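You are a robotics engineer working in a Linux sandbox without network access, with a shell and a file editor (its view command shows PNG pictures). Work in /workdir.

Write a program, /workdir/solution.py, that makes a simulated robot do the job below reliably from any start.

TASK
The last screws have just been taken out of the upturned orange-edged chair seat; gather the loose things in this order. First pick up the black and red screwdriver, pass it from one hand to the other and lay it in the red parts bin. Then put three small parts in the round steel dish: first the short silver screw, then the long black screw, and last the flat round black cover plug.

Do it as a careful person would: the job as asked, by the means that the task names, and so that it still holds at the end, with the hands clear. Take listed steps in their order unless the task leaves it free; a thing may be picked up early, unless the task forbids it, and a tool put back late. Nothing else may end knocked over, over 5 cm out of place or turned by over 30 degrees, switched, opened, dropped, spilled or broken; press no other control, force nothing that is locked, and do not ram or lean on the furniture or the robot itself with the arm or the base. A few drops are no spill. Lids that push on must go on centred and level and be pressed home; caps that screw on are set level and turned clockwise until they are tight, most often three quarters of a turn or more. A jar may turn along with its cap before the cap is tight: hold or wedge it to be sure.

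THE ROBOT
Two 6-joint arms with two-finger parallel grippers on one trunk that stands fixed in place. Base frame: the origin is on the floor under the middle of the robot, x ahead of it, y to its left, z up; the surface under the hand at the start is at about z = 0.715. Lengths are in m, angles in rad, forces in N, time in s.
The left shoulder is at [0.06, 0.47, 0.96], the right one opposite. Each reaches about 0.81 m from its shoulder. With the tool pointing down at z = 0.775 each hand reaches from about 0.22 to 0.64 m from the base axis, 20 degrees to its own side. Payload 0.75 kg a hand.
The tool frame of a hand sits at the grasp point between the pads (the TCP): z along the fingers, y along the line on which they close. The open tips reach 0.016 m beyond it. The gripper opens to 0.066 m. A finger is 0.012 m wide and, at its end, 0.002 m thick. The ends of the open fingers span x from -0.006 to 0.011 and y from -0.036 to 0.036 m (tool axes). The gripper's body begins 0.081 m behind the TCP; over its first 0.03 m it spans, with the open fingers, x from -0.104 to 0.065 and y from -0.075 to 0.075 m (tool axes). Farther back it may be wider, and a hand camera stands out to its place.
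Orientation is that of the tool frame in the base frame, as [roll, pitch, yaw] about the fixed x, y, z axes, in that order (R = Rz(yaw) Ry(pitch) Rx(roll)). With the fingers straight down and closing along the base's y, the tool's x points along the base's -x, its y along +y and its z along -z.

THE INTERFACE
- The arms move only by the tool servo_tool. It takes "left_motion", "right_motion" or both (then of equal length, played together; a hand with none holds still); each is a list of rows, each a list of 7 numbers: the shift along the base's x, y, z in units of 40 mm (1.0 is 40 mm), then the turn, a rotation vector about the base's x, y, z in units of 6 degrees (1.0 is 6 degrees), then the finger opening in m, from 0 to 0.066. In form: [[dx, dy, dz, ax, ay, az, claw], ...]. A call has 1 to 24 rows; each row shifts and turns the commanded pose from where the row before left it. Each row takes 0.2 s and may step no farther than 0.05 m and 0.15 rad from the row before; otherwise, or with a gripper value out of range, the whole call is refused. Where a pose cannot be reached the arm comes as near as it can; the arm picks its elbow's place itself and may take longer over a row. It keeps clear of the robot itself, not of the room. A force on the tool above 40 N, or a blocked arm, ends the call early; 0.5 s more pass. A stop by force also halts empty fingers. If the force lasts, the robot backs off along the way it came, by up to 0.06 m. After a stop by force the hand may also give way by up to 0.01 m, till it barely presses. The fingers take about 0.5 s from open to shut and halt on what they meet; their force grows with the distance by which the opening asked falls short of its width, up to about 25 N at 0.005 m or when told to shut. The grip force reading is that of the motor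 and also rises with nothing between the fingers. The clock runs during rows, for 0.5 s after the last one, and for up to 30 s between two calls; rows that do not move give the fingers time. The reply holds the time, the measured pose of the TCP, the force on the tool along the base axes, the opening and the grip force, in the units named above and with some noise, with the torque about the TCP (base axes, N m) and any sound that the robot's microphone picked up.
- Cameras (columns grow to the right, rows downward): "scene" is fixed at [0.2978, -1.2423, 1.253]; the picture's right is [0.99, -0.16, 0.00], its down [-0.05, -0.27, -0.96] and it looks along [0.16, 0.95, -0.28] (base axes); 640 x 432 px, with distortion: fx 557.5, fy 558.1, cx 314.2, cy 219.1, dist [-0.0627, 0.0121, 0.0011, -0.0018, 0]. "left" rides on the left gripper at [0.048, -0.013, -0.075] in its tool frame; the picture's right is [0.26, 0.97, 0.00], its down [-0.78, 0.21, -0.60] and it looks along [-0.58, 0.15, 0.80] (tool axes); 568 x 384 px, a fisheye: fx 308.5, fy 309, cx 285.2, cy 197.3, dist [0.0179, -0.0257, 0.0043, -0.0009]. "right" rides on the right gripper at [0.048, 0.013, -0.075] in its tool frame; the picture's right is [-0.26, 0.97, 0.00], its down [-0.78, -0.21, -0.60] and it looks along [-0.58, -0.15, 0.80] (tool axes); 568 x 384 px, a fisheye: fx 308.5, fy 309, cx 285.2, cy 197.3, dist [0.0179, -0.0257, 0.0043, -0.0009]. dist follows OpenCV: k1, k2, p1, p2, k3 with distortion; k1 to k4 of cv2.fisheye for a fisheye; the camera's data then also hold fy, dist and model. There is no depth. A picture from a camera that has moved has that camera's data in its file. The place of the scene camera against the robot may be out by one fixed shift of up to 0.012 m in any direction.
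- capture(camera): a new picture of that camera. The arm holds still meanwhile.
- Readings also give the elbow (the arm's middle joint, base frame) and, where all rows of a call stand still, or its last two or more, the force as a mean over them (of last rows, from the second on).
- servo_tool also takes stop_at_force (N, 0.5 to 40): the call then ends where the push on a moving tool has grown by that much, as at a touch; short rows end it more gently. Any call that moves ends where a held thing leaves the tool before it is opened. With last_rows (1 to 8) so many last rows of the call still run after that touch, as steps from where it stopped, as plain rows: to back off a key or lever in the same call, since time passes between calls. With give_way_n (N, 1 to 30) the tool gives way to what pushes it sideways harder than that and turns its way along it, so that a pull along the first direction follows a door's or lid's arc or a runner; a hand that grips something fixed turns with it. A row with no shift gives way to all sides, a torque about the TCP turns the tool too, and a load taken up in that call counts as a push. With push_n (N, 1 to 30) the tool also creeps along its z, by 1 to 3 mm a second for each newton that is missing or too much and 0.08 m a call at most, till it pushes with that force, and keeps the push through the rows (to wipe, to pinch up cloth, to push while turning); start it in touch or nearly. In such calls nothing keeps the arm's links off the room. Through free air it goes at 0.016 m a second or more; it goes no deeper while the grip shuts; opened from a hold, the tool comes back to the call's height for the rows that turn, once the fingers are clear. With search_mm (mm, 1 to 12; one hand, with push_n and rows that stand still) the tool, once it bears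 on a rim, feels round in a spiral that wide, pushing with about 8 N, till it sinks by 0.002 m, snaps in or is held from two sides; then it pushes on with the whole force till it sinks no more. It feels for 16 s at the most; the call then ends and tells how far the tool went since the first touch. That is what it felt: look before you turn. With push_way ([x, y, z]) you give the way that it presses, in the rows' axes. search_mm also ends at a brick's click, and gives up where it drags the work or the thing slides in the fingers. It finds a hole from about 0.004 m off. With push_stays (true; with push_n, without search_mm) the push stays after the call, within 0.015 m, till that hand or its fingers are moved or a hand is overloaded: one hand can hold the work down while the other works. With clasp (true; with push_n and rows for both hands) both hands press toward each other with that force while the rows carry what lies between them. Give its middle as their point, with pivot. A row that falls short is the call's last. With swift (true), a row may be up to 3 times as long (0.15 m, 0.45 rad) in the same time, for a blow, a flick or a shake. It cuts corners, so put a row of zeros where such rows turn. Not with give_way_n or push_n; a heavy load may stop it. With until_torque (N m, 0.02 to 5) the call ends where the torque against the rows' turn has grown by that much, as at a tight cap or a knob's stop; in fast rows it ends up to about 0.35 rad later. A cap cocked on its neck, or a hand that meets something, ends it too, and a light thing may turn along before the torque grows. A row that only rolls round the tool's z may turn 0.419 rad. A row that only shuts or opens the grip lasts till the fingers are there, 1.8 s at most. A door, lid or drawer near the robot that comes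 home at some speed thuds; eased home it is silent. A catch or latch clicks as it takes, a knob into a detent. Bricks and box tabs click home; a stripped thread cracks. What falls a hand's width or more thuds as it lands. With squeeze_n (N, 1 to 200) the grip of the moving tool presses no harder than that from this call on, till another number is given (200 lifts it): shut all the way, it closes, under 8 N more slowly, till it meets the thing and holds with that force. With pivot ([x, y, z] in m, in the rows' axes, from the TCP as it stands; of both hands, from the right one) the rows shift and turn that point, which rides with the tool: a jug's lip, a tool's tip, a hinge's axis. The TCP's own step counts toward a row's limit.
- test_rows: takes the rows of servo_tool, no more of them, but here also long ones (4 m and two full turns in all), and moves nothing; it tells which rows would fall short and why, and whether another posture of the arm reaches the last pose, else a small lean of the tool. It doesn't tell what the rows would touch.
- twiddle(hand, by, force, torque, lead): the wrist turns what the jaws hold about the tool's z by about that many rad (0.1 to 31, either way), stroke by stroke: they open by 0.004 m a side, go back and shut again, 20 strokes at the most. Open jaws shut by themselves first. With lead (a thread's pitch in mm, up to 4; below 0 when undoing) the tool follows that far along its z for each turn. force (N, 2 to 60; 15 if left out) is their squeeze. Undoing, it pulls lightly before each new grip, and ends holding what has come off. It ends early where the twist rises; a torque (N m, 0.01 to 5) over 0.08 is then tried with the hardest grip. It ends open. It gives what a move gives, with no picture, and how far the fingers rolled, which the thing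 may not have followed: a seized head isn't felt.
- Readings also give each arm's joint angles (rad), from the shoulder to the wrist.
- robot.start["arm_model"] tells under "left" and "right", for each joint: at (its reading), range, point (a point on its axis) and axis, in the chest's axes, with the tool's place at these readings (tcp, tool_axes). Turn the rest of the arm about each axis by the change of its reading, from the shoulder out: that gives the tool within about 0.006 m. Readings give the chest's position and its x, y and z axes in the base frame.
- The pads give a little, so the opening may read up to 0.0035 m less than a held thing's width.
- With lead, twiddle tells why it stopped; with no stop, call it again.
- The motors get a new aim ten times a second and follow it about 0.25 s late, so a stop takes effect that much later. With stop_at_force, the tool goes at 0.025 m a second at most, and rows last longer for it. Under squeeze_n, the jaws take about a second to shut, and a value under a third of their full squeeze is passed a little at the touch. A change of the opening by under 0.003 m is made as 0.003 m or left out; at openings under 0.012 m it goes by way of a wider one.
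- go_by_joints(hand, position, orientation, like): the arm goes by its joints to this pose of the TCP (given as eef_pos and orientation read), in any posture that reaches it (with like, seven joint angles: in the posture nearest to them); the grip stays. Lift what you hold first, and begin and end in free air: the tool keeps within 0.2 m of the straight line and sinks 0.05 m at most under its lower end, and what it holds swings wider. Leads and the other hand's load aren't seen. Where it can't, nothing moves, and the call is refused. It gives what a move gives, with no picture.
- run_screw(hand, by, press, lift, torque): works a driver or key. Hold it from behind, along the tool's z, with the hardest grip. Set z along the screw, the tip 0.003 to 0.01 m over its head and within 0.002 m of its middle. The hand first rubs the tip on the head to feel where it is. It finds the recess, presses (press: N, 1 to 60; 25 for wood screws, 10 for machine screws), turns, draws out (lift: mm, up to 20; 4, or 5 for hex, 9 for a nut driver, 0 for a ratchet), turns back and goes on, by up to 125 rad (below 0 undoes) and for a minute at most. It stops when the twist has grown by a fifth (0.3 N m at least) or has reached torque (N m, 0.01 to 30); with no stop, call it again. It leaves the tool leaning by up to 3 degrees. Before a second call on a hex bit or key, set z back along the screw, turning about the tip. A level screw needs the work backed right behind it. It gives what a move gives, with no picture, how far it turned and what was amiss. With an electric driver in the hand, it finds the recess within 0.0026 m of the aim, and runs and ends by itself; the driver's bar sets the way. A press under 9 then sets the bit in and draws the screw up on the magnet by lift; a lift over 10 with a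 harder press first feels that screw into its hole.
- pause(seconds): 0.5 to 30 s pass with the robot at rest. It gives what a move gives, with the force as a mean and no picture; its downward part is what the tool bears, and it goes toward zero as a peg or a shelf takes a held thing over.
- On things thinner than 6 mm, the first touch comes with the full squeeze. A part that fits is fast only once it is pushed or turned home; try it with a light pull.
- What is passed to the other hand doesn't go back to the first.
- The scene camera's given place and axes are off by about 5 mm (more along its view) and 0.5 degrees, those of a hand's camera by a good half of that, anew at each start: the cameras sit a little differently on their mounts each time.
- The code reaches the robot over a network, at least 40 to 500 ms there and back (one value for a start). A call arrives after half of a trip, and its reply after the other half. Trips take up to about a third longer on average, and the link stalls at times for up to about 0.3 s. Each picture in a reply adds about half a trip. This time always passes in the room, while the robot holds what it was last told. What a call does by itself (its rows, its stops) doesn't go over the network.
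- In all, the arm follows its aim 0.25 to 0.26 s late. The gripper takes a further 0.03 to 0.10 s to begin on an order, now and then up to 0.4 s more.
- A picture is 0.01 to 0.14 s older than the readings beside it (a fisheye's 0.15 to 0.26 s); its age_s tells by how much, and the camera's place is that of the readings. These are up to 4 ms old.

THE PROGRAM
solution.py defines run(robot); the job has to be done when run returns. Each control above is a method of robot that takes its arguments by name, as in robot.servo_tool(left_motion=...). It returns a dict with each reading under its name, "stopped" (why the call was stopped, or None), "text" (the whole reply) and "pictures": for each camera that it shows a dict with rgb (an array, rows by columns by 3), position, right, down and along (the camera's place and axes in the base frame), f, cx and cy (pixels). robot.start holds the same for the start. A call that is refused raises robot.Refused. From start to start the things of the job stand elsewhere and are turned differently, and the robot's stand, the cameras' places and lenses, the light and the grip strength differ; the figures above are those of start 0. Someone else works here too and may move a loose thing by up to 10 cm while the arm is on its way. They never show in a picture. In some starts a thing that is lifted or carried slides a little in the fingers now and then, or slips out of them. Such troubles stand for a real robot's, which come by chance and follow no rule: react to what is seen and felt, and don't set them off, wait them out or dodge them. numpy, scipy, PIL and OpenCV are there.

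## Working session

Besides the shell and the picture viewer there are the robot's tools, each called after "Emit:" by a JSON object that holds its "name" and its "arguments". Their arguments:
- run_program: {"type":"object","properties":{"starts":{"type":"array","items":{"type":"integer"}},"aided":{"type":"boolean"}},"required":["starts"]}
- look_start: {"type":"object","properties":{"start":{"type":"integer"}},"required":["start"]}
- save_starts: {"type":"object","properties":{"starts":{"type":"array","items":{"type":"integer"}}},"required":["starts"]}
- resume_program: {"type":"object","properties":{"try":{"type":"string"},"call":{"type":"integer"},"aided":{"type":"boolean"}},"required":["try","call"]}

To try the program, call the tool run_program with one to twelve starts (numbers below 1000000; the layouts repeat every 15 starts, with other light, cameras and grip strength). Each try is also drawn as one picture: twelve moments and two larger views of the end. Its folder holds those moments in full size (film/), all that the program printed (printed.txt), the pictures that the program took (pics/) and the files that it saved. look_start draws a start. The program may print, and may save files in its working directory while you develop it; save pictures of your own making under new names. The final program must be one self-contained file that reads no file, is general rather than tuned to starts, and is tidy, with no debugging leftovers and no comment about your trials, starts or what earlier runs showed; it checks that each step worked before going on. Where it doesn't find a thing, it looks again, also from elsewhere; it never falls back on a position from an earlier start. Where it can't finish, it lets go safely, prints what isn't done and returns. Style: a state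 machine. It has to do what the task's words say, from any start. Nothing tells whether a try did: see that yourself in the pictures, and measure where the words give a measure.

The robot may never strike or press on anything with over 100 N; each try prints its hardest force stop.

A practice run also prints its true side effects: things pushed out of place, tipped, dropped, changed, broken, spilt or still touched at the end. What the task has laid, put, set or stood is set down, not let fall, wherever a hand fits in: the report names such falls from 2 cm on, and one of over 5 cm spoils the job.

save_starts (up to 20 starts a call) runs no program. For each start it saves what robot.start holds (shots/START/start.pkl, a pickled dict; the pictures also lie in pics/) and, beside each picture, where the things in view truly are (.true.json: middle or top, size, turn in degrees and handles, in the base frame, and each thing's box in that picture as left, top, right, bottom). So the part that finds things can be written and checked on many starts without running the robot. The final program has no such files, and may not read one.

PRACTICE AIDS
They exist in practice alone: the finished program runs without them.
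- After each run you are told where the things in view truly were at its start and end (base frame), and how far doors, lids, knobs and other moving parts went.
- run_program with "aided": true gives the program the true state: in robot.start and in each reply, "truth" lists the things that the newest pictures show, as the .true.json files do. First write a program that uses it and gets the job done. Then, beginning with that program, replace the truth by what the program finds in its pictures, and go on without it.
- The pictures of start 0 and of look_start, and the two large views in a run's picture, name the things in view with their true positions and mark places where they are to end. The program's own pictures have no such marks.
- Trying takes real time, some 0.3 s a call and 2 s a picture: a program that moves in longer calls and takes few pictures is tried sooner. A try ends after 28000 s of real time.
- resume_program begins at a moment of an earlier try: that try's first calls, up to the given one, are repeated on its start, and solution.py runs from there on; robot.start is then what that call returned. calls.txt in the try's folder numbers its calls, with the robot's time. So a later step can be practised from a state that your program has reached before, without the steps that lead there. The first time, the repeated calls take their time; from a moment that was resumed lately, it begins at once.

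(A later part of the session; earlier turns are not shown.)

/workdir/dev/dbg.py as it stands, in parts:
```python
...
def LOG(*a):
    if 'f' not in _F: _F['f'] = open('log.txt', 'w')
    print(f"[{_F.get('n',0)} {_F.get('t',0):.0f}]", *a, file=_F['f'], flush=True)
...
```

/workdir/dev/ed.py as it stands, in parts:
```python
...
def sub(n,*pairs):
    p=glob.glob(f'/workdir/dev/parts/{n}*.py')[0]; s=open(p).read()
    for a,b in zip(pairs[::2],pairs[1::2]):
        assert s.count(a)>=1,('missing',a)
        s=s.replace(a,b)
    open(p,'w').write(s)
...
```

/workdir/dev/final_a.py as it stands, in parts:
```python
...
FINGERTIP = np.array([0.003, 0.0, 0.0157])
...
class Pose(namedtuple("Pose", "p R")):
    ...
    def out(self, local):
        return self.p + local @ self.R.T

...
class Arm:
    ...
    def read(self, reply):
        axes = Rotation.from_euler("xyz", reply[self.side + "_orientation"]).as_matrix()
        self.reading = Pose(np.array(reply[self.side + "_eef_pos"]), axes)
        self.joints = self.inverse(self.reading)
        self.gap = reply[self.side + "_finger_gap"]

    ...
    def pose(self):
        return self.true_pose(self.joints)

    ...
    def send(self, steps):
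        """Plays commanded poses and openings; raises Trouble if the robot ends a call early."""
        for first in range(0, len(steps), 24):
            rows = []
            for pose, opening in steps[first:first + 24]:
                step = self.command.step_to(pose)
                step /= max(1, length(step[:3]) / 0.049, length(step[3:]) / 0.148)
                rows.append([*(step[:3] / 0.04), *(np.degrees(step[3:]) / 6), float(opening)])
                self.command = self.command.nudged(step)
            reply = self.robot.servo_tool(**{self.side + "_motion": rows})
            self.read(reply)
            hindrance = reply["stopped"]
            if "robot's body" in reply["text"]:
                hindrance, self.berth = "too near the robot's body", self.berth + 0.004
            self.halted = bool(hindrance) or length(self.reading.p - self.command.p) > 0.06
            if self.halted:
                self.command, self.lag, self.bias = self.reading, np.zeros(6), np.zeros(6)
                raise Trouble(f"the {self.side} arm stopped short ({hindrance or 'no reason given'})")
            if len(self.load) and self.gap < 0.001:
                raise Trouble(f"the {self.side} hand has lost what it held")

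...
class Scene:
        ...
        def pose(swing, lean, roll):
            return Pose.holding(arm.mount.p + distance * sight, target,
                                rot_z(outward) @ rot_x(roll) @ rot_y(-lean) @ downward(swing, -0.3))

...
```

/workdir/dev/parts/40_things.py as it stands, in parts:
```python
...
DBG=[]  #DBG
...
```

```bash
cd /workdir/dev && cp -r parts parts_bak41 && cat mk.py && cat ed.py && cat lg.sh && sed -n 1,115p parts/00_head.py
```

```text
import glob,sys,re
src=''.join(open(f).read() for f in sorted(glob.glob('/workdir/dev/parts/*.py')))
if sys.argv[1]=='final':
    src=''.join(l for l in src.splitlines(True) if '#DBG' not in l)
else:
    src+=open('/workdir/dev/dbg.py').read()+'SNAPS=%s\n'%(sys.argv[1]=='snap')
    for f in sys.argv[2:]: src+=open(f).read()
compile(src,'s','exec'); open('/workdir/solution.py','w').write(src)
import glob
def sub(n,*pairs):
    p=glob.glob(f'/workdir/dev/parts/{n}*.py')[0]; s=open(p).read()
    for a,b in zip(pairs[::2],pairs[1::2]):
        assert s.count(a)>=1,('missing',a)
        s=s.replace(a,b)
    open(p,'w').write(s)
def between(n,a,b,new):
    p=glob.glob(f'/workdir/dev/parts/{n}*.py')[0]; s=open(p).read()
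    i=s.index(a); j=s.index(b,i+1) if b else len(s)
    open(p,'w').write(s[:i]+new+s[j:])
#!/bin/bash
# lg.sh run from-pattern
sed 's/Scene.//; s/.<locals>.cost//; s/.<locals>.<lambda>//; s/array//g; s/np.float[0-9]*//g; s/  */ /g' /workdir/runs/$1/log.txt | sed -n "/${2:-STATE}/,\$p" | grep -v "${3:-lookout}" | cut -c1-220
"""Clears the upturned chair seat.

The screwdriver goes from the left hand to the right one and into the red bin; then the short
screw, the long screw and the cover plug go into the steel dish. Everything is found with the
hand cameras, which are calibrated on the way against the fingers and against each other.
Lengths are in m, angles in rad, places in the base frame.
"""
import itertools
from collections import namedtuple
from contextlib import suppress

import cv2
import numpy as np
from scipy.ndimage import map_coordinates
from scipy.optimize import differential_evolution, least_squares, minimize
from scipy.sparse import csr_matrix
from scipy.spatial.distance import cdist
from scipy.spatial.transform import Rotation

TABLE_Z = 0.715
SEAT_Z = TABLE_Z + 0.080
OPEN = 0.066
FINGERTIP = np.array([0.003, 0.0, 0.0157])
PADS = np.array([0.002, 0.0, 0.004])
UP = np.array([0.0, 0.0, 1.0])
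NO_LOAD = np.zeros((0, 4))
LOG=lambda *a: print(*a)  #DBG


class Trouble(Exception):
    """A step did not work out."""


# ---------------------------------------------------------------- geometry

def rot_x(angle):
    c, s = np.cos(angle), np.sin(angle)
    return np.array([[1, 0, 0], [0, c, -s], [0, s, c]])


def rot_y(angle):
    c, s = np.cos(angle), np.sin(angle)
    return np.array([[c, 0, s], [0, 1, 0], [-s, 0, c]])


def rot_z(angle):
    c, s = np.cos(angle), np.sin(angle)
    return np.array([[c, -s, 0], [s, c, 0], [0, 0, 1]])


def turn(vector):
    return cv2.Rodrigues(np.asarray(vector, float))[0]


def length(vectors):
    return np.linalg.norm(vectors, axis=-1)


def unit(vectors):
    return vectors / length(vectors)[..., None]


def bearing(vector):
    return np.arctan2(vector[1], vector[0])


def wrap(angle):
    return (angle + np.pi) % (2 * np.pi) - np.pi


def at_height(xy, z):
    xy = np.asarray(xy, float)[..., :2]
    return np.concatenate([xy, np.full(xy.shape[:-1] + (1,), z)], axis=-1)


def downward(heading, lean):
    """Tool axes with the fingers closing level and leaning from straight down toward heading."""
    return rot_z(heading) @ rot_y(np.pi - lean)


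class Pose(namedtuple("Pose", "p R")):
    """A frame: its origin and its axes as columns."""

    @classmethod
    def holding(cls, local, place, axes):
        """The frame with these axes that has its point `local` at `place`."""
        return cls(place - axes @ local, axes)

    def out(self, local):
        return self.p + local @ self.R.T

    def into(self, points):
        return (points - self.p) @ self.R

    def then(self, inner):
        return Pose(self.out(inner.p), self.R @ inner.R)

    def inverse(self):
        return Pose(-self.p @ self.R, self.R.T)

    def shifted(self, shift):
        return Pose(self.p + shift, self.R)

    def nudged(self, step):
        return Pose(self.p + step[:3], turn(step[3:]) @ self.R)

    def step_to(self, other):
        return np.r_[other.p - self.p, Rotation.from_matrix(other.R @ self.R.T).as_rotvec()]

    def toward(self, other, share):
        return self.nudged(share * self.step_to(other))


def backed(pose, distance):
    return pose.shifted(-distance * pose.R[:, 2])
```

```bash
cd /workdir/dev && sed -n 250,438p parts/40_things.py
```

```text
            mask = np.zeros(black.shape, np.uint8)
            for (column, row), radius in zip(16 * view.lens(local), 16 * radii):
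                cv2.circle(mask, (int(column), int(row)), int(radius), 1, -1, shift=4)
            return evidence[mask > 0].sum() - 100 * abs(angle) - 2e4 * abs(slide)

        guess = max(itertools.product(np.arange(0, 1.2, 0.05), np.linspace(-0.09, 0.09, 7), [0.0]), key=score)
        DBG.append((evidence,polish(score, np.array(guess), (0.05, 0.02, 0.002)),[round(max(score((a,k,0)) for k in np.linspace(-.09,.09,7))) for a in np.arange(-0.2,1,0.1)]))  #DBG
        LOG('sag',DBG[-1][1])  #DBG
        return max(polish(score, np.array(guess), (0.05, 0.02, 0.002))[0], 0.0)

    @classmethod
    def sightings(cls, view, seat):
        found, evidence = [], cls.evidence(view)
        for ground in (SEAT_Z, TABLE_Z):
            sheet = view.sheet(view.target(ground), 0.33, 0.0015, ground + 0.025)
            _, red, yellow = tints(sheet.rgb, 0.6)
            inlays = (red - 1.5 * np.maximum(yellow, 0) > 0.25) & sheet.seen & seat.surface(view, sheet, 0.005)
            _, _, stats, middles = cv2.connectedComponentsWithStats(morph(inlays, cv2.MORPH_CLOSE, 5).astype(np.uint8))
            areas = stats[:, cv2.CC_STAT_AREA] * sheet.pitch ** 2

            def score(values):
                return cls.lying(*values, ground).likeness(view, evidence).sum()

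            for x, y, _ in sheet.place(middles[(areas > 250e-6) & (areas < 4000e-6)]):
                guesses = sorted(([x, y, heading] for heading in np.radians(np.arange(0, 360, 1.5))), key=score)
                best = max((polish(score, np.array(guess), (0.004, 0.004, 0.02)) for guess in guesses[-2:]), key=score)
                driver = cls.lying(*best, ground)
                likeness = driver.likeness(view, evidence)
                if likeness.min() > 0.35 and likeness.mean() > 0.6 and seat.ground(driver.at(cls.BALANCE)) == ground:
                    found.append(driver._replace(score=likeness.mean()))
        return found


# ---------------------------------------------------------------- the small parts

class Sighting(namedtuple("Sighting", "places axes scores ground")):
    """A small part as seen: its place, its axis and a score for each way that it might rest."""

    @property
    def score(self):
        return self.scores.max()

    @property
    def place(self):
        return self.places[self.scores.argmax()]

    @property
    def axis(self):
        return self.axes[self.scores.argmax()]

    def joined(self, other):
        """Two views agree on the place only for the right way of resting."""
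        discord = (length(self.places - other.places) / 0.008) ** 2
        return self._replace(places=(self.places + other.places) / 2, scores=(self.scores + other.scores) / 2 - discord)


def neighbours(mask, middle):
    """The patches of a mask other than the one that fills most of its middle."""
    _, labels = cv2.connectedComponents(morph(mask, cv2.MORPH_CLOSE, 2).astype(np.uint8))
    own = 1 + np.bincount(labels[middle], minlength=2)[1:].argmax()
    return morph((labels > 0) & (labels != own), cv2.MORPH_DILATE, 1)


class Part(namedtuple("Part", "name finish head thick shank long")):
    """A round head (radius, thickness) with a shank (radius) that ends `long` from the head's top.

    Its place is the middle of the head, and its axis points from there along the shank.
    """

    # Least and most by which a finish differs from the ground in brightness, redness and yellowness.
    TINTS = {("silver", SEAT_Z): [(-0.1, -0.07, -0.07), (1.5, 0.07, 0.1)],
             ("bronzed", SEAT_Z): [(-1.2, 0.05, 0.03), (-0.05, 0.22, 0.17)],
             ("silver", TABLE_Z): [(-0.6, -0.15, -0.35), (0.8, 0.03, -0.045)],
             ("bronzed", TABLE_Z): [(-1.8, -0.01, -0.25), (-0.5, 0.18, 0.14)],
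             ("black", TABLE_Z): [(-1.4, -0.15, -0.4), (-0.15, 0.0, -0.1)]}
    PITCH, HALF, REACH = 0.0007, 42, 20

    @property
    def area(self):
        return np.pi * self.head ** 2

    def spheres(self, place, axis):
        """Balls (x, y, z, radius) that cover it, with a little to spare."""
        stations = [0.0, max(self.long - self.thick / 2 - self.shank, 0.0)]
        return np.c_[place + np.outer(stations, axis), [self.head + 0.003, self.shank + 0.003]]

    def handhold(self, found):
        """The point to pinch, the fingertips' height over the ground, and the heading to pinch across."""
        if abs(found.axis[2]) < 0.9:
            return found.place, 0.0015, bearing(found.axis)
        return at_height(found.place, found.ground + self.long - 0.002), self.thick + 0.0028, None

    def postures(self):
        """The ways it can rest: the height of its place, and its axis."""
        yield self.thick / 2, UP
        yield self.long - self.thick / 2, -UP
        if self.long > 2 * self.head:
            dip = np.arctan2(self.head - self.shank, self.long - self.thick)
            for heading in np.radians(np.arange(0, 360, 10)):
                yield self.head * np.cos(dip), (rot_z(heading) @ rot_y(dip))[:, 0]

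    def silhouette(self, view, sheet, place, axis):
        across = unit(np.cross(axis, [0.6, 0.0, 0.8] if abs(axis[2]) > 0.9 else UP))
        angles = np.linspace(0, 2 * np.pi, 20, endpoint=False)
        ring = np.outer(np.cos(angles), across) + np.outer(np.sin(angles), np.cross(axis, across))
        mask = np.zeros((2 * self.HALF + 1,) * 2, np.uint8)
        for radius, end in ((self.head, self.thick / 2), (self.shank, self.long - self.thick / 2)):
            points = np.vstack([place + radius * ring + along * axis for along in (-self.thick / 4, end)])
            pixels = sheet.pixel(view.slide_to(points, sheet.z)) - sheet.pixel(view.slide_to(place, sheet.z))
            cv2.fillConvexPoly(mask, cv2.convexHull(((pixels + self.HALF) * 16).astype(np.int32)), 1, shift=4)
        return cv2.GaussianBlur(mask.astype(np.float32), (0, 0), 0.7)

    def evidence(self, difference, kinds, ground):
        """How much each pixel looks like this part rather than like the ground, from 0 to 1."""
        light, red, yellow = difference
        grey = (-yellow - 0.05) / 0.08
        if ground == SEAT_Z and self.finish == "silver":
            # An upright head is bright all over; on its side the screw also mirrors the dark cloth.
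            bright = (light - 0.12) / 0.23
            upright = morph(bulk(morph(bright > 0.5, cv2.MORPH_CLOSE, 3), 7), cv2.MORPH_DILATE, 8)
            mirroring = np.minimum(cv2.dilate(bright, disc(7)) - 1, (-light - 0.22) / 0.25)
            likeness = np.maximum(bright, mirroring * ~upright)
        elif ground == SEAT_Z:
            likeness = np.maximum((red + yellow - 0.04) / 0.1, (-light - 0.25) / 0.35)
        elif self.finish == "bronzed":
            likeness = (-light - 0.35) / 0.3
        elif self.finish == "silver":
            likeness = np.maximum(grey, np.minimum(cv2.dilate(grey, disc(4)), (-light - 0.15) / 0.2))
        else:
            # Within its dark rim the plug may shine.
            likeness = np.minimum(grey, (cv2.morphologyEx(-light, cv2.MORPH_CLOSE, disc(12)) - 0.05) / 0.15)
        if ground == TABLE_Z:
            likeness[bulk(kinds.dark, 0.016 / self.PITCH)] = 0
        else:
            # On the seat's edge a part shows as a gap in the orange.
            edge = morph(kinds.orange, cv2.MORPH_OPEN, 3)
            likeness = np.where(bulk(~edge, 10), likeness * ~bulk(kinds.wood | edge, 10), 1) * ~edge
        return np.clip(likeness, 0, 1).astype(np.float32)

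    def sightings(self, view, seat):
        found = []
        for ground in (z for z in (SEAT_Z, TABLE_Z) if (self.finish, z) in self.TINTS):
            sheet = view.sheet(view.target(ground), 0.26, self.PITCH, ground + 0.006, coarsest=0.002)
            small = cv2.medianBlur(cv2.resize(sheet.rgb, None, fx=0.25, fy=0.25, interpolation=cv2.INTER_AREA), 21)
            difference = np.subtract(tints(sheet.rgb, 0.7), tints(cv2.resize(small, sheet.seen.shape)))
            blobs = morph(self.evidence(difference, colours(sheet.rgb), ground) > 0.5, cv2.MORPH_CLOSE, 2)
            blobs = morph(blobs, cv2.MORPH_OPEN, 0.6 * self.shank / sheet.pitch)
            usable = morph(sheet.seen, cv2.MORPH_ERODE, 14) & seat.surface(view, sheet, 0.004)
            _, _, stats, middles = cv2.connectedComponentsWithStats(blobs.astype(np.uint8))
            sizes = stats[:, cv2.CC_STAT_AREA] * sheet.pitch ** 2 / self.area
            found += [self.examine(view, sheet, middle, ground) for middle in middles[(sizes > 0.3) & (sizes < 4)]
                      if usable[int(middle[1]), int(middle[0])]]
        return [sighting for sighting in found if sighting and sighting.score > 0.66]

    def examine(self, view, sheet, middle, ground):
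        """Tests one blob for the right surroundings, tint and shape."""
        half = self.HALF + self.REACH
        window = cv2.getRectSubPix(sheet.rgb, (2 * half + 1,) * 2, tuple(middle))
        radius = length(np.dstack(np.mgrid[-half:half + 1, -half:half + 1])) * sheet.pitch
        around, kinds = np.abs(radius - 0.022) < 0.005, colours(window)
        bare = around & (kinds.dark if ground == SEAT_Z else kinds.wood | kinds.glare)
        on_edge = ground == SEAT_Z and kinds.orange[radius < 0.012].mean() > 0.15
        if bare.sum() < (0.2 if on_edge else 0.45) * around.sum():
            return None
        tint = np.array(tints(window, 0.7))
        difference = tint - np.median(tint[:, bare], axis=1)[:, None, None]
        evidence = self.evidence(difference, kinds, ground) * ((radius < 0.024) & ((tint[1] < 0.4) | on_edge))
        evidence[neighbours(evidence > 0.5, radius < self.head)] *= 0.25
        weight = evidence * ~morph(kinds.orange, cv2.MORPH_DILATE, 3)
        mean = (difference * weight).sum((1, 2)) / (weight.sum() + 1) - [0.0, 0.06 * on_edge, 0.0]
        least, most = self.TINTS[self.finish, ground]
        is_ring = evidence[radius < 0.003].mean() < evidence[np.abs(radius - 0.0068) < 0.001].mean() - 0.3
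        if is_ring or (mean < least).any() or (mean > most).any():
            DBG.append((Sighting(np.array([sheet.place(middle)]),np.array([UP]),np.array([-1.0-is_ring]),ground), window[20:-20,20:-20], evidence[20:-20,20:-20], mean))  #DBG
            return None
        evidence, fits = cv2.morphologyEx(evidence, cv2.MORPH_CLOSE, disc(3)), []
        for height, axis in self.postures():
            mask = self.silhouette(view, sheet, view.slide_to(sheet.place(middle), ground + height), axis)
            _, shared, _, spot = cv2.minMaxLoc(cv2.matchTemplate(evidence, mask, cv2.TM_CCORR))
            fits.append((view.slide_to(sheet.place(middle + spot - self.REACH), ground + height), axis,
                         2 * shared / ((mask ** 2).sum() + (evidence ** 2).sum())))
        DBG.append((Sighting(*map(np.array, zip(*fits)), ground), window[20:-20,20:-20], evidence[20:-20,20:-20], mean))  #DBG
        return Sighting(*map(np.array, zip(*fits)), ground)


DBG=[]  #DBG
SHORT_SCREW = Part("short silver screw", "silver", head=0.0068, thick=0.004, shank=0.0028, long=0.016)
LONG_SCREW = Part("long black screw", "bronzed", head=0.007, thick=0.004, shank=0.003, long=0.024)
PLUG = Part("cover plug", "black", head=0.011, thick=0.0025, shank=0.008, long=0.009)
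```

```bash
cd /workdir/dev && cat dbg.py && python - <<'E'
from ed import *
sub('10','''            self.read(reply)
            hindrance''','''            self.read(reply)
            LOG('F',self.side,np.round(reply[self.side+'_contact_force'],1),'cmd-read',((self.command.p-self.reading.p)*1000).round(1),'tip',(self.pose.out(FINGERTIP)*1000).round(1),'gap',round(self.gap*1000,1),'q',self.joints.round(2))  #DBG
            hindrance''')
E
python mk.py log
```

```text
import pickle as _pk, time as _tm, traceback as _tb
np.set_printoptions(precision=4, suppress=True, linewidth=200)
_F = {}
def LOG(*a):
    if 'f' not in _F: _F['f'] = open('log.txt', 'w')
    print(f"[{_F.get('n',0)} {_F.get('t',0):.0f}]", *a, file=_F['f'], flush=True)
def SNAP(job, tag):
    if not SNAPS: return
    r = job.robot.capture(camera='scene')
    name = {'screwdriver': 'cross-head screwdriver', 'short silver screw': 'short screw', 'long black screw': 'long screw', 'cover plug': 'cover plug'}[job.todo[0].name]
    T = [(t['centre'], t['yaw'], t['tilt'], t['foot_top_z']) for t in r.get('truth', []) if t['name'] == name]
    ex = ''
    if isinstance(job.held, Driver):
        d = job.held.carried(job.arm.pose); ex = (d.place, round(np.degrees(bearing(d.axis))), round(np.degrees(np.arcsin(d.axis[2]))))
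    LOG('SNAP', tag, 'tcp', job.arm.pose.p, 'gap', job.arm.gap, 'true', T, 'believed', ex)
class _Spy:
    def __init__(s, robot): s.r, s.start, s.Refused = robot, robot.start, robot.Refused
    def __getattr__(s, k):
        def call(**kw):
            r = getattr(s.r, k)(**kw); _F['n'] = _F.get('n', 0) + 1; _F['t'] = r.get('time', _F.get('t', 0))
            if k == 'servo_tool':
                side = 'left' if 'left_motion' in kw else 'right'
                extra = [l for l in r['text'].split('\n') if l and not l.startswith(('left_', 'right_', 'time', 'chest'))]
                _F.setdefault('calls', []).append((_F['n'], side, kw, {a: b for a, b in r.items() if a not in ('pictures',)}))
                if r['stopped'] or any(w in ' '.join(extra) for w in ('reach', 'ound', 'thud')): LOG('!!', r['stopped'], extra, r[side + '_contact_force'])
            return r
        return call
def run(robot):
    _F.clear()
    job = Job(_Spy(robot)); t = _tm.process_time()
    try: job.run()
    except SystemExit: pass
    except Exception: LOG(_tb.format_exc()); print(_tb.format_exc()[-600:])
    LOG('END cpu', round(_tm.process_time() - t), [(a.error * 1000).round(1) for a in job.arms])
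    views = job.calibration.views if job.calibration else []
    _pk.dump(dict(start=robot.start, calls=_F.get('calls'), arms={a.side: (a.error, tuple(a.mount)) for a in job.arms},
                  views=[(v.arm.side, {k: (tuple(x) if k == 'camera' else x) for k, x in v.__dict__.items() if k not in ('arm', 'patterns')}) for v in views]), open('dump.pkl', 'wb'))
```

Emit:
{"name": "run_program", "arguments": {"starts": [108,111]}}

```text
start 108: the program ran to its end; ended at 459 s after 163 calls; force stops 0; side effects: none; picture: runs/042_start108/film.png
truly, at the start (base frame, m): cross-head screwdriver middle [0.616, 0.212, 0.808], turned -172.0 degrees; parts bin middle [0.679, -0.298, 0.777], turned 31.0 degrees; short screw middle [0.45, 0.144, 0.802], turned -90.0 degrees; parts dish middle [0.423, -0.173, 0.727], turned 117.0 degrees; long screw middle [0.469, 0.024, 0.8], turned -90.0 degrees; cover plug middle [0.338, -0.055, 0.719], turned -173.0 degrees; front left wheel pair middle [0.4, 0.918, 0.964], turned to 0.0 degrees (shut 0.0, open 360.0); castor middle [0.423, 0.934, 0.965], turned -70.0 degrees; washer middle [0.35, -0.306, 0.716], turned -90.0 degrees; front right castor hole middle [0.637, 0.903, 0.981], turned to 0.0 degrees (shut 0.0, open 360.0); castor middle [0.343, 1.025, 0.965], turned -120.0 degrees; front right wheel pair middle [0.316, 1.032, 0.964], turned to 0.0 degrees (shut 0.0, open 360.0)
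truly, at the end (base frame, m): cross-head screwdriver middle [0.701, -0.273, 0.807], turned 29.0 degrees; parts bin middle [0.679, -0.298, 0.778], turned 31.0 degrees; short screw middle [0.414, -0.192, 0.724], turned -66.0 degrees; parts dish middle [0.421, -0.175, 0.727], turned 118.0 degrees; long screw middle [0.412, -0.152, 0.724], turned -18.0 degrees; cover plug middle [0.444, -0.178, 0.723], turned 167.0 degrees; washer middle [0.35, -0.306, 0.716], turned -90.0 degrees; seat plate middle [0.645, -0.635, 0.746], turned -90.0 degrees
truly, parts that move: front left wheel pair turns from 0 (shut) to 360 (open) degrees: 0 at the start, 0 to 0 on the way, 0 at the end; front right castor hole turns from 0 (shut) to 360 (open) degrees: 0 at the start, 0 to 0 on the way, 0 at the end; front right wheel pair turns from 0 (shut) to 360 (open) degrees: 0 at the start, 0 to 0 on the way, 0 at the end; front left armrest hole slides from 0 (shut) to 0 (open) mm: -0 at the start, -0 to -0 on the way, -0 at the end; front right plate hole slides from 0 (shut) to 0 (open) mm: -0 at the start, -0 to -0 on the way, -0 at the end; front right armrest hole slides from 0 (shut) to 0 (open) mm: -0 at the start, -0 to -0 on the way, -0 at the end; back right armrest hole slides from 0 (shut) to 0 (open) mm: -0 at the start, -0 to -0 on the way, -0 at the end; front left plate hole slides from 0 (shut) to 0 (open) mm: -0 at the start, -0 to -0 on the way, -0 at the end
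All put away.

start 111: the program ran to its end; ended at 493 s after 196 calls; force stops 0; side effects: none; picture: runs/042_start111/film.png
truly, at the start (base frame, m): cross-head screwdriver middle [0.716, 0.268, 0.808], turned -172.0 degrees; parts bin middle [0.713, -0.304, 0.777], turned -89.0 degrees; short screw middle [0.55, 0.2, 0.802], turned -90.0 degrees; parts dish middle [0.467, -0.162, 0.727], turned 168.0 degrees; long screw middle [0.569, 0.08, 0.8], turned -90.0 degrees; cover plug middle [0.313, -0.102, 0.719], turned 15.0 degrees; front left wheel pair middle [0.4, 0.918, 0.964], turned to 0.0 degrees (shut 0.0, open 360.0); castor middle [0.423, 0.934, 0.965], turned -70.0 degrees; washer middle [0.45, -0.25, 0.716], turned -90.0 degrees; castor middle [0.343, 1.025, 0.965], turned -120.0 degrees; front right wheel pair middle [0.316, 1.032, 0.964], turned to 0.0 degrees (shut 0.0, open 360.0); front right castor hole middle [0.637, 0.903, 0.981], turned to 0.0 degrees (shut 0.0, open 360.0)
truly, at the end (base frame, m): cross-head screwdriver middle [0.666, -0.27, 0.808], turned 85.0 degrees; parts bin middle [0.713, -0.304, 0.778], turned -89.0 degrees; short screw middle [0.467, -0.175, 0.724], turned 152.0 degrees; parts dish middle [0.467, -0.162, 0.727], turned 169.0 degrees; long screw middle [0.462, -0.147, 0.724], turned 137.0 degrees; cover plug middle [0.495, -0.16, 0.723], turned -11.0 degrees; washer middle [0.45, -0.25, 0.716], turned -90.0 degrees; seat plate middle [0.645, -0.635, 0.746], turned -90.0 degrees
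truly, parts that move: front left wheel pair turns from 0 (shut) to 360 (open) degrees: 0 at the start, 0 to 0 on the way, 0 at the end; front right wheel pair turns from 0 (shut) to 360 (open) degrees: 0 at the start, 0 to 0 on the way, 0 at the end; front right castor hole turns from 0 (shut) to 360 (open) degrees: 0 at the start, 0 to 0 on the way, 0 at the end; front right armrest hole slides from 0 (shut) to 0 (open) mm: -0 at the start, -0.2 to -0 on the way, -0.2 at the end; front left armrest hole slides from 0 (shut) to 0 (open) mm: -0 at the start, -0.2 to -0 on the way, -0.2 at the end; tilt tension knob turns from 0 (shut) to 720 (open) degrees: 0 at the start, 0 to 0 on the way, 0 at the end; front left plate hole slides from 0 (shut) to 0 (open) mm: -0 at the start, -0.2 to -0 on the way, -0.2 at the end; front right plate hole slides from 0 (shut) to 0 (open) mm: -0 at the start, -0 to -0 on the way, -0 at the end
pick_part: the right fingers shut to 0 mm, which is no proper hold
All put away.
```

```bash
cd /workdir/dev && python mk.py final && md5sum ../solution.py; for s in 108 111; do echo == $s; ./lg.sh 042_start$s "STATE pick_part" "lookout\|sight\|cheapest" | awk '/STATE pick_part/{p=1} /STATE (lay_part|bring|find|recover)/{p=0; print} p' | cut -c1-170; done
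```

```text
6cf5ccef7b7fa623f7165d7e731e6d90  ../solution.py
== 108
[82 270] STATE pick_part
[83 275] F left [ 18.3 -17. -1.2] cmd-read [ 4.2 -1. 18.1] tip [451.8 141.9 866.7] gap 37.6 q [ 0.72 0.63 1.24 -0.06 1.27 0.03]
[84 275] shift [-0.1028 0.015 0. ] 1
[85 278] F left [ 3.1 -4.3 7.1] cmd-read [ 1.6 1.1 -4.3] tip [452.4 141.4 839.3] gap 37.6 q [ 0.72 0.64 1.3 -0.05 1.16 0.01]
[85 278] approach 0.03 [ 0.9 -0.7 7.4]
[86 280] F left [-0.5 -0.2 4.6] cmd-read [ 2.3 -0. -3.3] tip [450.8 143.2 811. ] gap 37.6 q [ 0.72 0.69 1.32 -0.05 1.12 0.01]
[86 280] approach 0.01 [-0.8 1.2 -0.9]
[87 282] F left [-4.5 3.5 4.6] cmd-read [ 2.6 -1.2 -1.4] tip [451.4 143.1 800. ] gap 37.6 q [ 0.71 0.71 1.32 -0.05 1.1 0.01]
[87 282] approach 0.0 [-0.2 1.2 -1.9]
[88 284] F left [ 7.1 -6.3 -4.4] cmd-read [ 5.3 -4.5 15.6] tip [451. 141.3 800. ] gap 37.6 q [ 0.72 0.71 1.32 -0.05 1.09 0.02]
[88 284] approach + [-0.8 -0.6 -1.9]
[89 285] F left [ 10.1 -10.5 -4.7] cmd-read [ 8.3 -4.5 19.2] tip [451. 142. 800.5] gap 37.6 q [ 0.72 0.71 1.32 -0.05 1.1 0.02]
[89 285] approach + [-0.7 0.1 -1.5]
[90 287] F left [ 1. -0.5 -5.3] cmd-read [ 8.6 -5.4 20. ] tip [451.9 142.3 801.1] gap 37.6 q [ 0.72 0.71 1.32 -0.06 1.1 0.02]
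[90 287] approach + [ 0.2 0.4 -0.8]
[91 290] F left [ 9.5 -9.4 -1.2] cmd-read [ 6.9 -4.4 18.8] tip [453.8 141.3 802.3] gap 12.2 q [ 0.71 0.71 1.32 -0.05 1.09 0.01]
[91 290] gap left 0.0122
[92 292] F left [ -1.5 1.3 -10. ] cmd-read [ 6.7 -5.3 23.7] tip [453.8 142.8 833.7] gap 12.2 q [ 0.71 0.66 1.3 -0.05 1.16 0.01]
[92 292] STATE bring_nearer
[99 308] STATE find_part
[105 324] STATE pick_part
[106 330] F right [1.4 3.6 4.6] cmd-read [ 0. 3. -3.1] tip [310.4 -15.3 787.1] gap 38.1 q [ 1.06 0.8 1.2 0.02 1.17 -0.83]
[107 330] shift [-1.0684 1.8957 0. ] 1
[108 333] F right [-0.9 -1.1 4.3] cmd-read [ 0.1 3. -2. ] tip [309.6 -12.6 745.4] gap 38.1 q [ 1.07 0.87 1.21 0.01 1.08 -0.81]
[108 333] approach 0.03 [-0.1 -0.1 -1.1]
[109 335] F right [0.7 0.7 5.6] cmd-read [ 0.5 2.5 -2.5] tip [309.4 -12.1 727.1] gap 38.1 q [ 1.07 0.9 1.22 0. 1.03 -0.81]
[109 335] approach 0.01 [-0.5 0.4 0.6]
[110 337] F right [ -7.9 -14.9 6.4] cmd-read [ 2.8 5.6 -0.2] tip [308.9 -13.3 716.2] gap 37.9 q [ 1.07 0.92 1.21 0. 1.03 -0.81]
[110 337] approach 0.0 [-0.9 -0.5 -0.3]
[111 340] F right [ -6.2 -11. 6.3] cmd-read [ 2.5 4. -0.3] tip [309.2 -11.6 716.3] gap 12.3 q [ 1.07 0.92 1.21 0.01 1.02 -0.81]
[111 340] gap right 0.0123
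[112 342] F right [ 7.3 15.4 -8.8] cmd-read [ 4.1 8.7 20.7] tip [308.7 -12.9 744.6] gap 12.3 q [ 1.07 0.87 1.21 0.01 1.08 -0.81]
[112 342] STATE lay_part
[121 362] STATE find_part
[125 369] STATE pick_part
[126 374] F right [-4.1 -8.2 3.5] cmd-read [0.6 2.6 0.9] tip [429.4 16.3 857.1] gap 38.1 q [ 1.06 0.8 1.04 -0.49 1.04 1.15]
[127 374] shift [-1.51 0.5501 0. ] 1
[128 377] F right [-1.9 -1.4 3.6] cmd-read [2.2 1.7 2.7] tip [449.4 21.2 826. ] gap 38.1 q [ 1.03 0.89 0.98 -0.49 0.99 1.15]
[128 377] approach 0.03 [0.8 1.6 1. ]
[129 380] F right [-10. -15.6 3.3] cmd-read [3.6 3.1 3.1] tip [457.1 19.4 807.2] gap 38.1 q [ 1.02 0.94 0.95 -0.49 0.98 1.15]
[129 380] approach 0.01 [-1.3 -1.4 -0.4]
[130 382] F right [-12.3 -19.1 3.7] cmd-read [4.1 3.6 2.9] tip [462.8 20.9 799.2] gap 38.1 q [ 1.01 0.97 0.92 -0.48 0.97 1.13]
[130 382] approach 0.0 [-0.5 -0.6 0.2]
[131 384] F right [-10.7 -16.7 3.2] cmd-read [3.5 2.2 3.7] tip [463.4 22.4 798.5] gap 12.5 q [ 1.01 0.97 0.91 -0.48 0.97 1.14]
[131 384] gap right 0.0125
[132 386] F right [14.5 22.7 -6. ] cmd-read [ 1.9 5.1 27.6] tip [454.9 21.3 825.6] gap 12.5 q [ 1.02 0.92 0.93 -0.46 1.02 1.12]
[132 386] STATE lay_part
[142 413] STATE find_part
[146 420] STATE pick_part
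[147 424] F right [3. 2.9 5.7] cmd-read [-0.3 2.9 -5.1] tip [339.1 -57.4 792.7] gap 37.8 q [ 0.97 0.7 1.37 0.02 1.08 -0.02]
[148 424] shift [0.2712 0.1758 0. ] 1
[149 426] F right [ -7.9 -12. 6. ] cmd-read [ 2.9 6.7 -2. ] tip [337.2 -58.3 749.2] gap 37.8 q [ 0.97 0.78 1.37 0.01 1.01 -0.01]
[149 426] approach 0.03 [-1.5 -1.5 -1.1]
[150 429] F right [ -6.7 -10.1 6.4] cmd-read [ 2.7 5.3 -1. ] tip [339. -55.1 729.3] gap 37.8 q [ 0.97 0.83 1.36 0.02 0.96 -0.01]
[150 429] approach 0.01 [ 0.2 1.4 -1. ]
[151 431] F right [ 0.3 -0.2 5.3] cmd-read [ 1.1 3. -2.7] tip [338.8 -56.8 720. ] gap 37.8 q [ 0.97 0.84 1.36 0.01 0.94 -0.01]
[151 431] approach 0.0 [-0.1 -0.2 -0.3]
[152 434] F right [1.4 1. 6.8] cmd-read [ 0.9 2.5 -2.3] tip [339.1 -56.2 719.6] gap 14.2 q [ 0.97 0.84 1.37 0.01 0.94 -0.01]
[152 434] gap right 0.0142
[153 435] F right [10.1 15.3 -7.9] cmd-read [ 4.8 8.1 19.1] tip [337.8 -57.7 747.3] gap 14.2 q [ 0.97 0.78 1.37 0.01 0.99 -0.01]
[153 435] STATE lay_part
== 111
[83 256] STATE pick_part
[84 260] F left [ 21.2 -13.5 -1.7] cmd-read [ 3.8 -0.7 21. ] tip [542. 201.4 867. ] gap 37.8 q [ 0.52 0.67 1.16 -0.04 1.17 -0.01]
[85 260] shift [ 0.0031 -0.0797 0. ] 1
[86 262] F left [ 3.2 -2.5 5.3] cmd-read [ 1.9 0.5 -2.3] tip [548.2 197.9 838.2] gap 37.8 q [ 0.52 0.71 1.19 -0.03 1.08 -0.02]
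[86 262] approach 0.03 [-0.2 -0. 6. ]
[87 264] F left [-18.6 10. 2.2] cmd-read [ 3.4 -1.3 2.6] tip [551.5 197.1 810. ] gap 37.8 q [ 0.51 0.77 1.18 -0.03 1.04 -0.02]
[87 264] approach 0.01 [ 0.6 0.7 -2.4]
[88 266] F left [-14.1 8.8 2.6] cmd-read [ 4. -3.3 2.8] tip [550.7 196.2 802.4] gap 37.8 q [ 0.52 0.79 1.18 -0.03 1.03 -0.02]
[88 266] approach 0.0 [-1.3 0.5 -0.2]
[89 269] F left [-7. 5.1 2.3] cmd-read [ 2.8 -2.4 3.2] tip [552. 195.3 802. ] gap 12.6 q [ 0.52 0.79 1.18 -0.03 1.02 -0.02]
[89 269] gap left 0.0126
[90 270] F left [ 1.2 -1. -9.1] cmd-read [ 6.4 -3.5 27.1] tip [548.8 196. 830.4] gap 12.6 q [ 0.52 0.74 1.16 -0.03 1.1 -0.02]
[90 270] STATE bring_nearer
[97 285] STATE find_part
[103 300] STATE pick_part
[104 303] F right [13.9 21. -4. ] cmd-read [ 2.5 7.1 16.5] tip [336.3 -26.1 783.3] gap 37.8 q [1. 0.8 1.2 0.04 1.15 0.28]
[105 303] shift [0.1672 0.608 0. ] 1
[106 306] F right [2.1 2.9 4.9] cmd-read [ 1.7 2.1 -3.5] tip [333.7 -23.2 750.2] gap 37.8 q [1.01 0.86 1.22 0.03 1.07 0.32]
[106 306] approach 0.03 [-1.8 1.1 3.8]
[107 308] F right [-11.1 -17.2 5.9] cmd-read [5.4 5.1 0. ] tip [334.4 -25.9 725. ] gap 37.8 q [1.01 0.91 1.21 0.04 1.04 0.31]
[107 308] approach 0.01 [-0.9 -1.5 -1.5]
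[108 309] F right [ -9.2 -13.2 5.3] cmd-read [4.8 5.2 0.1] tip [335.9 -24.5 716.5] gap 37.8 q [1.01 0.93 1.2 0.04 1.03 0.31]
[108 309] approach 0.0 [ 0.6 -0.1 -0. ]
[109 312] F right [-10.6 -15.8 5.3] cmd-read [3.8 4.2 0.5] tip [337. -23.5 716.1] gap 12.6 q [1.01 0.93 1.2 0.04 1.02 0.31]
[109 312] gap right 0.0126
[110 314] F right [ 8.8 15.3 -8.6] cmd-read [ 5.8 7.4 18.5] tip [337.1 -23.9 747.1] gap 12.6 q [1. 0.87 1.2 0.04 1.08 0.31]
[110 314] STATE lay_part
[119 331] STATE find_part
[124 343] STATE pick_part
[125 348] F left [ 2.8 -1.5 7. ] cmd-read [ 0.4 -1.5 -1.5] tip [533.9 77.5 862.1] gap 37.6 q [ 0.8 0.78 1.04 -0.39 1.01 0.87]
[126 348] shift [-1.4545 -0.7194 0. ] 1
[127 351] F left [-12.6 12.4 2.8] cmd-read [ 5.2 -2.1 3.8] tip [547.6 76.6 823.2] gap 37.6 q [ 0.78 0.87 1.02 -0.4 0.94 0.88]
[127 351] approach 0.03 [-2.1 0.6 -2.4]
[128 353] F left [-16.7 14.4 3. ] cmd-read [ 5.5 -2.8 3.2] tip [558. 76.2 808.2] gap 37.6 q [ 0.77 0.92 0.96 -0.39 0.94 0.87]
[128 353] approach 0.01 [-0.3 0.8 0.6]
[129 354] F left [-16.5 15.4 3.1] cmd-read [ 5.1 -1.7 4.1] tip [563.1 74. 797.8] gap 37.6 q [ 0.77 0.96 0.93 -0.38 0.93 0.85]
[129 354] approach 0.0 [ 0.4 -1.1 -0.9]
[130 357] F left [-10. 9.1 3.4] cmd-read [ 4.2 -0.9 3.4] tip [564. 73.1 798.5] gap 12.6 q [ 0.76 0.96 0.92 -0.38 0.93 0.85]
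[130 357] gap left 0.0126
[131 359] F left [ 20.7 -18.4 -6.3] cmd-read [ 3.3 -3.3 27.8] tip [556.6 73.5 827.6] gap 12.6 q [ 0.77 0.89 0.94 -0.38 0.98 0.85]
[131 359] STATE bring_nearer
[138 374] STATE find_part
[144 389] STATE pick_part
[145 394] F right [ -5.9 -11.5 4. ] cmd-read [0.5 4.6 0.6] tip [331.6 26.7 783.6] gap 37.6 q [ 1.01 0.94 0.94 0.18 1.25 -1.25]
[146 394] shift [ 1.3333 -0.8822 0. ] 1
[147 396] F right [3.8 7.1 3.4] cmd-read [-1.7 2.8 -2.7] tip [330.8 33.9 750.2] gap 37.6 q [ 1.02 0.98 0.97 0.18 1.13 -1.26]
[147 396] approach 0.03 [2.2 1.6 3.3]
[148 398] F right [-14.2 -23.9 4.9] cmd-read [2.2 5.9 1.3] tip [324.2 33.1 725.5] gap 37.6 q [ 1.03 1.03 0.96 0.18 1.12 -1.26]
[148 398] approach 0.01 [-2.6 -0.9 -1.6]
[149 400] F right [-11.7 -21.1 5.8] cmd-read [3.7 6.6 0.9] tip [324.4 34.6 717.6] gap 37.6 q [ 1.04 1.05 0.95 0.18 1.11 -1.25]
[149 400] approach 0.0 [-1.5 -0.6 0.4]
[150 403] F right [ -6.6 -11.9 4.3] cmd-read [2.1 4.8 0.8] tip [326.1 36.5 717.7] gap 12.6 q [ 1.03 1.05 0.95 0.18 1.1 -1.25]
[150 403] gap right 0.0126
[151 405] F right [11.8 20.7 -7.5] cmd-read [ 6.8 5.8 22.1] tip [327.6 36.8 748.6] gap 12.6 q [ 1.03 0.99 0.96 0.18 1.14 -1.25]
[151 405] STATE lay_part
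[160 423] STATE find_part
[164 429] STATE pick_part
[165 433] F right [11.5 14.6 -4.2] cmd-read [ 2.8 6.2 11.1] tip [ 312.8 -106.3 786.2] gap 37.6 q [ 0.95 0.56 1.64 0.05 0.96 -0.05]
[166 433] shift [0.148 0.5992 0. ] 1
[167 435] F right [3.6 3. 4.7] cmd-read [-0.9 2.1 -5.2] tip [ 314.8 -103.2 755.8] gap 37.6 q [ 0.95 0.62 1.66 0.04 0.86 -0.02]
[167 435] approach 0.03 [1.6 1. 5.5]
[168 438] F right [1.1 2.3 4.6] cmd-read [ 1.2 2.4 -5.9] tip [ 311. -104.6 731.1] gap 37.6 q [ 0.96 0.67 1.67 0.03 0.81 -0.02]
[168 438] approach 0.01 [-2.1 -0.2 0.8]
[169 439] F right [ -9.8 -11. 5.6] cmd-read [ 5.8 5.4 -2.4] tip [ 311.4 -105.7 718.5] gap 37.6 q [ 0.96 0.71 1.66 0.03 0.8 -0.03]
[169 439] approach 0.0 [-1.6 -1.1 -1.8]
[170 441] F right [-4.8 -4.7 -3. ] cmd-read [ 8.9 9.9 10.1] tip [ 313. -104.6 718.8] gap 37.6 q [ 0.96 0.71 1.66 0.03 0.79 -0.02]
[170 441] approach + [-0.1 -0.2 -1.5]
[171 442] F right [-2.8 -3.8 -5.1] cmd-read [ 8.1 9. 11.2] tip [ 313.4 -104.2 719.3] gap 37.6 q [ 0.96 0.71 1.65 0.03 0.79 -0.02]
[171 442] approach + [ 0.3 0.2 -1. ]
[172 445] F right [ 2.5 3.2 -5.4] cmd-read [ 7.5 8.4 10.3] tip [ 314. -103.6 720.2] gap 0.0 q [ 0.95 0.71 1.65 0.04 0.79 -0.03]
[172 445] gap right 0.0
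[173 447] F right [ 2.1 3.8 -5.6] cmd-read [7.3 8.2 9.9] tip [ 314.2 -103.4 720.6] gap 30.0 q [ 0.95 0.7 1.65 0.04 0.79 -0.03]
[174 449] F right [-1. -3.2 -8.8] cmd-read [ 6.7 8. 16.2] tip [ 314.7 -103.8 775.7] gap 30.0 q [ 0.95 0.59 1.64 0.03 0.93 -0.02]
[174 449] TROUBLE the right fingers shut to 0 mm, which is no proper hold
[174 449] STATE recover
[175 450] STATE find_part
[179 457] STATE pick_part
[180 460] F right [13.6 13.8 -5.1] cmd-read [ 4. 5.3 12.1] tip [ 362.9 -131.5 786.6] gap 38.0 q [0.83 0.58 1.6 0.04 0.96 0. ]
[181 460] shift [0.2911 0.3326 0. ] 1
[182 463] F right [3.6 3. 5.8] cmd-read [ 0.8 1.5 -4.5] tip [ 363.3 -128.6 755.5] gap 38.0 q [0.83 0.65 1.61 0.04 0.88 0.01]
[182 463] approach 0.03 [0.6 1. 5.2]
[183 465] F right [-8. -9.3 4.9] cmd-read [ 3.9 4.2 -2.4] tip [ 361.5 -130.2 730. ] gap 38.0 q [0.84 0.7 1.61 0.04 0.84 0.02]
[183 465] approach 0.01 [-1. -0.4 -0.3]
[184 467] F right [ -9.5 -11.2 5.5] cmd-read [ 4.7 5. -1.8] tip [ 361.8 -130.6 719.7] gap 38.0 q [0.84 0.73 1.6 0.03 0.82 0.03]
[184 467] approach 0.0 [-0.7 -0.8 -0.6]
[185 470] F right [-6.9 -7.7 3.4] cmd-read [ 4.1 3.8 -1.8] tip [ 362.4 -129.3 719.7] gap 15.2 q [0.84 0.73 1.6 0.03 0.82 0.02]
[185 470] gap right 0.0152
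[186 472] F right [11.8 10.6 -9.2] cmd-read [ 4.8 5.3 12. ] tip [ 362.7 -129.1 750.7] gap 15.2 q [0.84 0.66 1.6 0.03 0.89 0.02]
[186 472] STATE lay_part
```

```bash
cd /workdir && cat > solution.py <<'E'
import numpy as np
def run(robot):
    def show(tag, r):
        print(tag, 'pos', r['right_eef_pos'], 'F', r['right_contact_force'], 'gap', r['right_finger_gap'], 'q', r['right_joint angles'], r.get('stopped'))
    show('start', robot.start)
    robot.capture(camera='right'); robot.capture(camera='scene')
    for g in (0.032, 0.026, 0.020, 0.014, 0.008, 0.0):
        r = robot.servo_tool(right_motion=[[0]*6+[g]]*3); show(g, r)
        if r['stopped']: break
    robot.capture(camera='right')
E
```

```text
(no output)
```

Emit:
{"name": "resume_program", "arguments": {"try": "041_start108", "call": 150}}

```text
start 108: the program ran to its end; ended at 450 s after 9 calls; force stops 0; side effects: cover plug is still touched; picture: runs/043_start108/film.png
truly, at the start (base frame, m): cross-head screwdriver middle [0.616, 0.212, 0.808], turned -172.0 degrees; parts bin middle [0.679, -0.298, 0.777], turned 31.0 degrees; short screw middle [0.45, 0.144, 0.802], turned -90.0 degrees; parts dish middle [0.423, -0.173, 0.727], turned 117.0 degrees; long screw middle [0.469, 0.024, 0.8], turned -90.0 degrees; cover plug middle [0.338, -0.055, 0.719], turned -173.0 degrees; front left wheel pair middle [0.4, 0.918, 0.964], turned to 0.0 degrees (shut 0.0, open 360.0); castor middle [0.423, 0.934, 0.965], turned -70.0 degrees; washer middle [0.35, -0.306, 0.716], turned -90.0 degrees; front right castor hole middle [0.637, 0.903, 0.981], turned to 0.0 degrees (shut 0.0, open 360.0); castor middle [0.343, 1.025, 0.965], turned -120.0 degrees; front right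 wheel pair middle [0.316, 1.032, 0.964], turned to 0.0 degrees (shut 0.0, open 360.0)
truly, at the end (base frame, m): cross-head screwdriver middle [0.704, -0.27, 0.809], turned 29.0 degrees; parts bin middle [0.679, -0.298, 0.778], turned 31.0 degrees; short screw middle [0.401, -0.173, 0.724], turned -21.0 degrees; parts dish middle [0.422, -0.174, 0.727], turned 117.0 degrees; long screw middle [0.442, -0.155, 0.724], turned -100.0 degrees; cover plug middle [0.338, -0.055, 0.719], turned -172.0 degrees; washer middle [0.35, -0.306, 0.716], turned -90.0 degrees; chair seat middle [0.634, 0.154, 0.763], turned -90.0 degrees
truly, parts that move: front left wheel pair turns from 0 (shut) to 360 (open) degrees: 0 at the start, 0 to 0 on the way, 0 at the end; front right castor hole turns from 0 (shut) to 360 (open) degrees: 0 at the start, 0 to 0 on the way, 0 at the end; front right wheel pair turns from 0 (shut) to 360 (open) degrees: 0 at the start, 0 to 0 on the way, 0 at the end; tilt tension knob turns from 0 (shut) to 720 (open) degrees: 0 at the start, 0 to 0 on the way, 0 at the end; swivel seat turns from 0 (shut) to 360 (open) degrees: 0 at the start, 0 to 0 on the way, 0 at the end
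start pos [0.342, -0.0531, 0.7369] F [2.8, 3.3, 5.6] gap 0.0381 q [0.972, 0.841, 0.0, 1.368, 0.012, 0.937, -0.01] None
0.032 pos [0.3418, -0.0533, 0.736] F [0.0, 0.8, 5.3] gap 0.032 q [0.972, 0.843, 0.0, 1.368, 0.012, 0.935, -0.01] None
0.026 pos [0.3415, -0.0535, 0.7356] F [0.6, 3.0, 4.5] gap 0.0259 q [0.972, 0.843, 0.0, 1.37, 0.014, 0.935, -0.01] None
0.02 pos [0.3413, -0.0536, 0.7354] F [0.9, 1.3, 5.6] gap 0.0198 q [0.972, 0.843, 0.0, 1.37, 0.014, 0.935, -0.01] None
0.014 pos [0.3413, -0.0532, 0.7359] F [1.6, 1.8, 6.2] gap 0.0155 q [0.972, 0.843, 0.0, 1.37, 0.016, 0.935, -0.01] None
0.008 pos [0.341, -0.0532, 0.736] F [-4.0, -8.4, 5.3] gap 0.0146 q [0.974, 0.843, 0.0, 1.37, 0.01, 0.935, -0.007] None
0.0 pos [0.341, -0.0531, 0.736] F [-3.5, -7.4, 5.0] gap 0.0146 q [0.974, 0.843, 0.0, 1.37, 0.01, 0.935, -0.007] None
```

Emit:
{"name": "resume_program", "arguments": {"try": "041_start111", "call": 111}}

```text
start 111: the program ran to its end; ended at 336 s after 9 calls; force stops 0; side effects: short screw is still touched; picture: runs/044_start111/film.png
truly, at the start (base frame, m): cross-head screwdriver middle [0.716, 0.268, 0.808], turned -172.0 degrees; parts bin middle [0.713, -0.304, 0.777], turned -89.0 degrees; short screw middle [0.55, 0.2, 0.802], turned -90.0 degrees; parts dish middle [0.467, -0.162, 0.727], turned 168.0 degrees; long screw middle [0.569, 0.08, 0.8], turned -90.0 degrees; cover plug middle [0.313, -0.102, 0.719], turned 15.0 degrees; front left wheel pair middle [0.4, 0.918, 0.964], turned to 0.0 degrees (shut 0.0, open 360.0); castor middle [0.423, 0.934, 0.965], turned -70.0 degrees; washer middle [0.45, -0.25, 0.716], turned -90.0 degrees; castor middle [0.343, 1.025, 0.965], turned -120.0 degrees; front right wheel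 pair middle [0.316, 1.032, 0.964], turned to 0.0 degrees (shut 0.0, open 360.0); front right castor hole middle [0.637, 0.903, 0.981], turned to 0.0 degrees (shut 0.0, open 360.0)
truly, at the end (base frame, m): cross-head screwdriver middle [0.667, -0.274, 0.806], turned 95.0 degrees; parts bin middle [0.713, -0.304, 0.778], turned -89.0 degrees; short screw middle [0.285, 0.014, 0.724], turned -120.0 degrees; parts dish middle [0.467, -0.162, 0.727], turned 168.0 degrees; long screw middle [0.569, 0.08, 0.8], turned -90.0 degrees; cover plug middle [0.313, -0.102, 0.719], turned 15.0 degrees
truly, parts that move: front left wheel pair turns from 0 (shut) to 360 (open) degrees: 0 at the start, 0 to 0 on the way, 0 at the end; front right wheel pair turns from 0 (shut) to 360 (open) degrees: 0 at the start, 0 to 0 on the way, 0 at the end; front right castor hole turns from 0 (shut) to 360 (open) degrees: 0 at the start, 0 to 0 on the way, 0 at the end; tilt tension knob turns from 0 (shut) to 720 (open) degrees: 0 at the start, 0 to 0 on the way, 0 at the end; swivel seat turns from 0 (shut) to 360 (open) degrees: 0 at the start, 0 to 0 on the way, 0 at the end
start pos [0.2934, 0.0142, 0.7384] F [2.1, 2.8, -7.1] gap 0.0378 q [1.112, 0.934, 0.0, 1.169, 0.033, 1.026, -0.019] None
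0.032 pos [0.2935, 0.0151, 0.7392] F [2.5, 5.0, -7.4] gap 0.0318 q [1.112, 0.934, 0.0, 1.169, 0.033, 1.025, -0.019] None
0.026 pos [0.2938, 0.0162, 0.7398] F [5.7, 11.5, -6.6] gap 0.0258 q [1.112, 0.932, 0.0, 1.169, 0.033, 1.021, -0.019] None
0.02 pos [0.2938, 0.0166, 0.7403] F [-0.2, 0.2, -6.5] gap 0.0198 q [1.112, 0.932, 0.0, 1.168, 0.035, 1.021, -0.019] None
0.014 pos [0.2935, 0.0171, 0.7409] F [-0.3, -2.8, -7.4] gap 0.0138 q [1.115, 0.93, 0.0, 1.168, 0.03, 1.021, -0.014] None
0.008 pos [0.2935, 0.0179, 0.7425] F [6.0, 11.9, -5.4] gap 0.0076 q [1.115, 0.929, 0.0, 1.168, 0.031, 1.021, -0.016] None
0.0 pos [0.2938, 0.0186, 0.7455] F [-4.7, -9.9, -0.2] gap 0.0022 q [1.115, 0.923, 0.0, 1.164, 0.033, 1.028, -0.014] None
```

```bash
cd /workdir/dev && python mk.py final && md5sum ../solution.py && ls ../runs | tail -3
```

```text
6cf5ccef7b7fa623f7165d7e731e6d90  ../solution.py
042_start111
043_start108
044_start111
```

```bash
cd /workdir && cat > solution.py <<'E'
import numpy as np
def run(robot):
    def show(tag, r):
        print(tag, 'pos', r['right_eef_pos'], 'F', r['right_contact_force'], 'gap', r['right_finger_gap'], r.get('stopped'))
    g = robot.start['right_finger_gap']
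    r = robot.servo_tool(right_motion=[[0]*6+[float(v)] for v in list(np.linspace(g,0,int(g/0.006)+2)[1:])+[0]*3]); show('shut', r)
E
```

```text
(no output)
```

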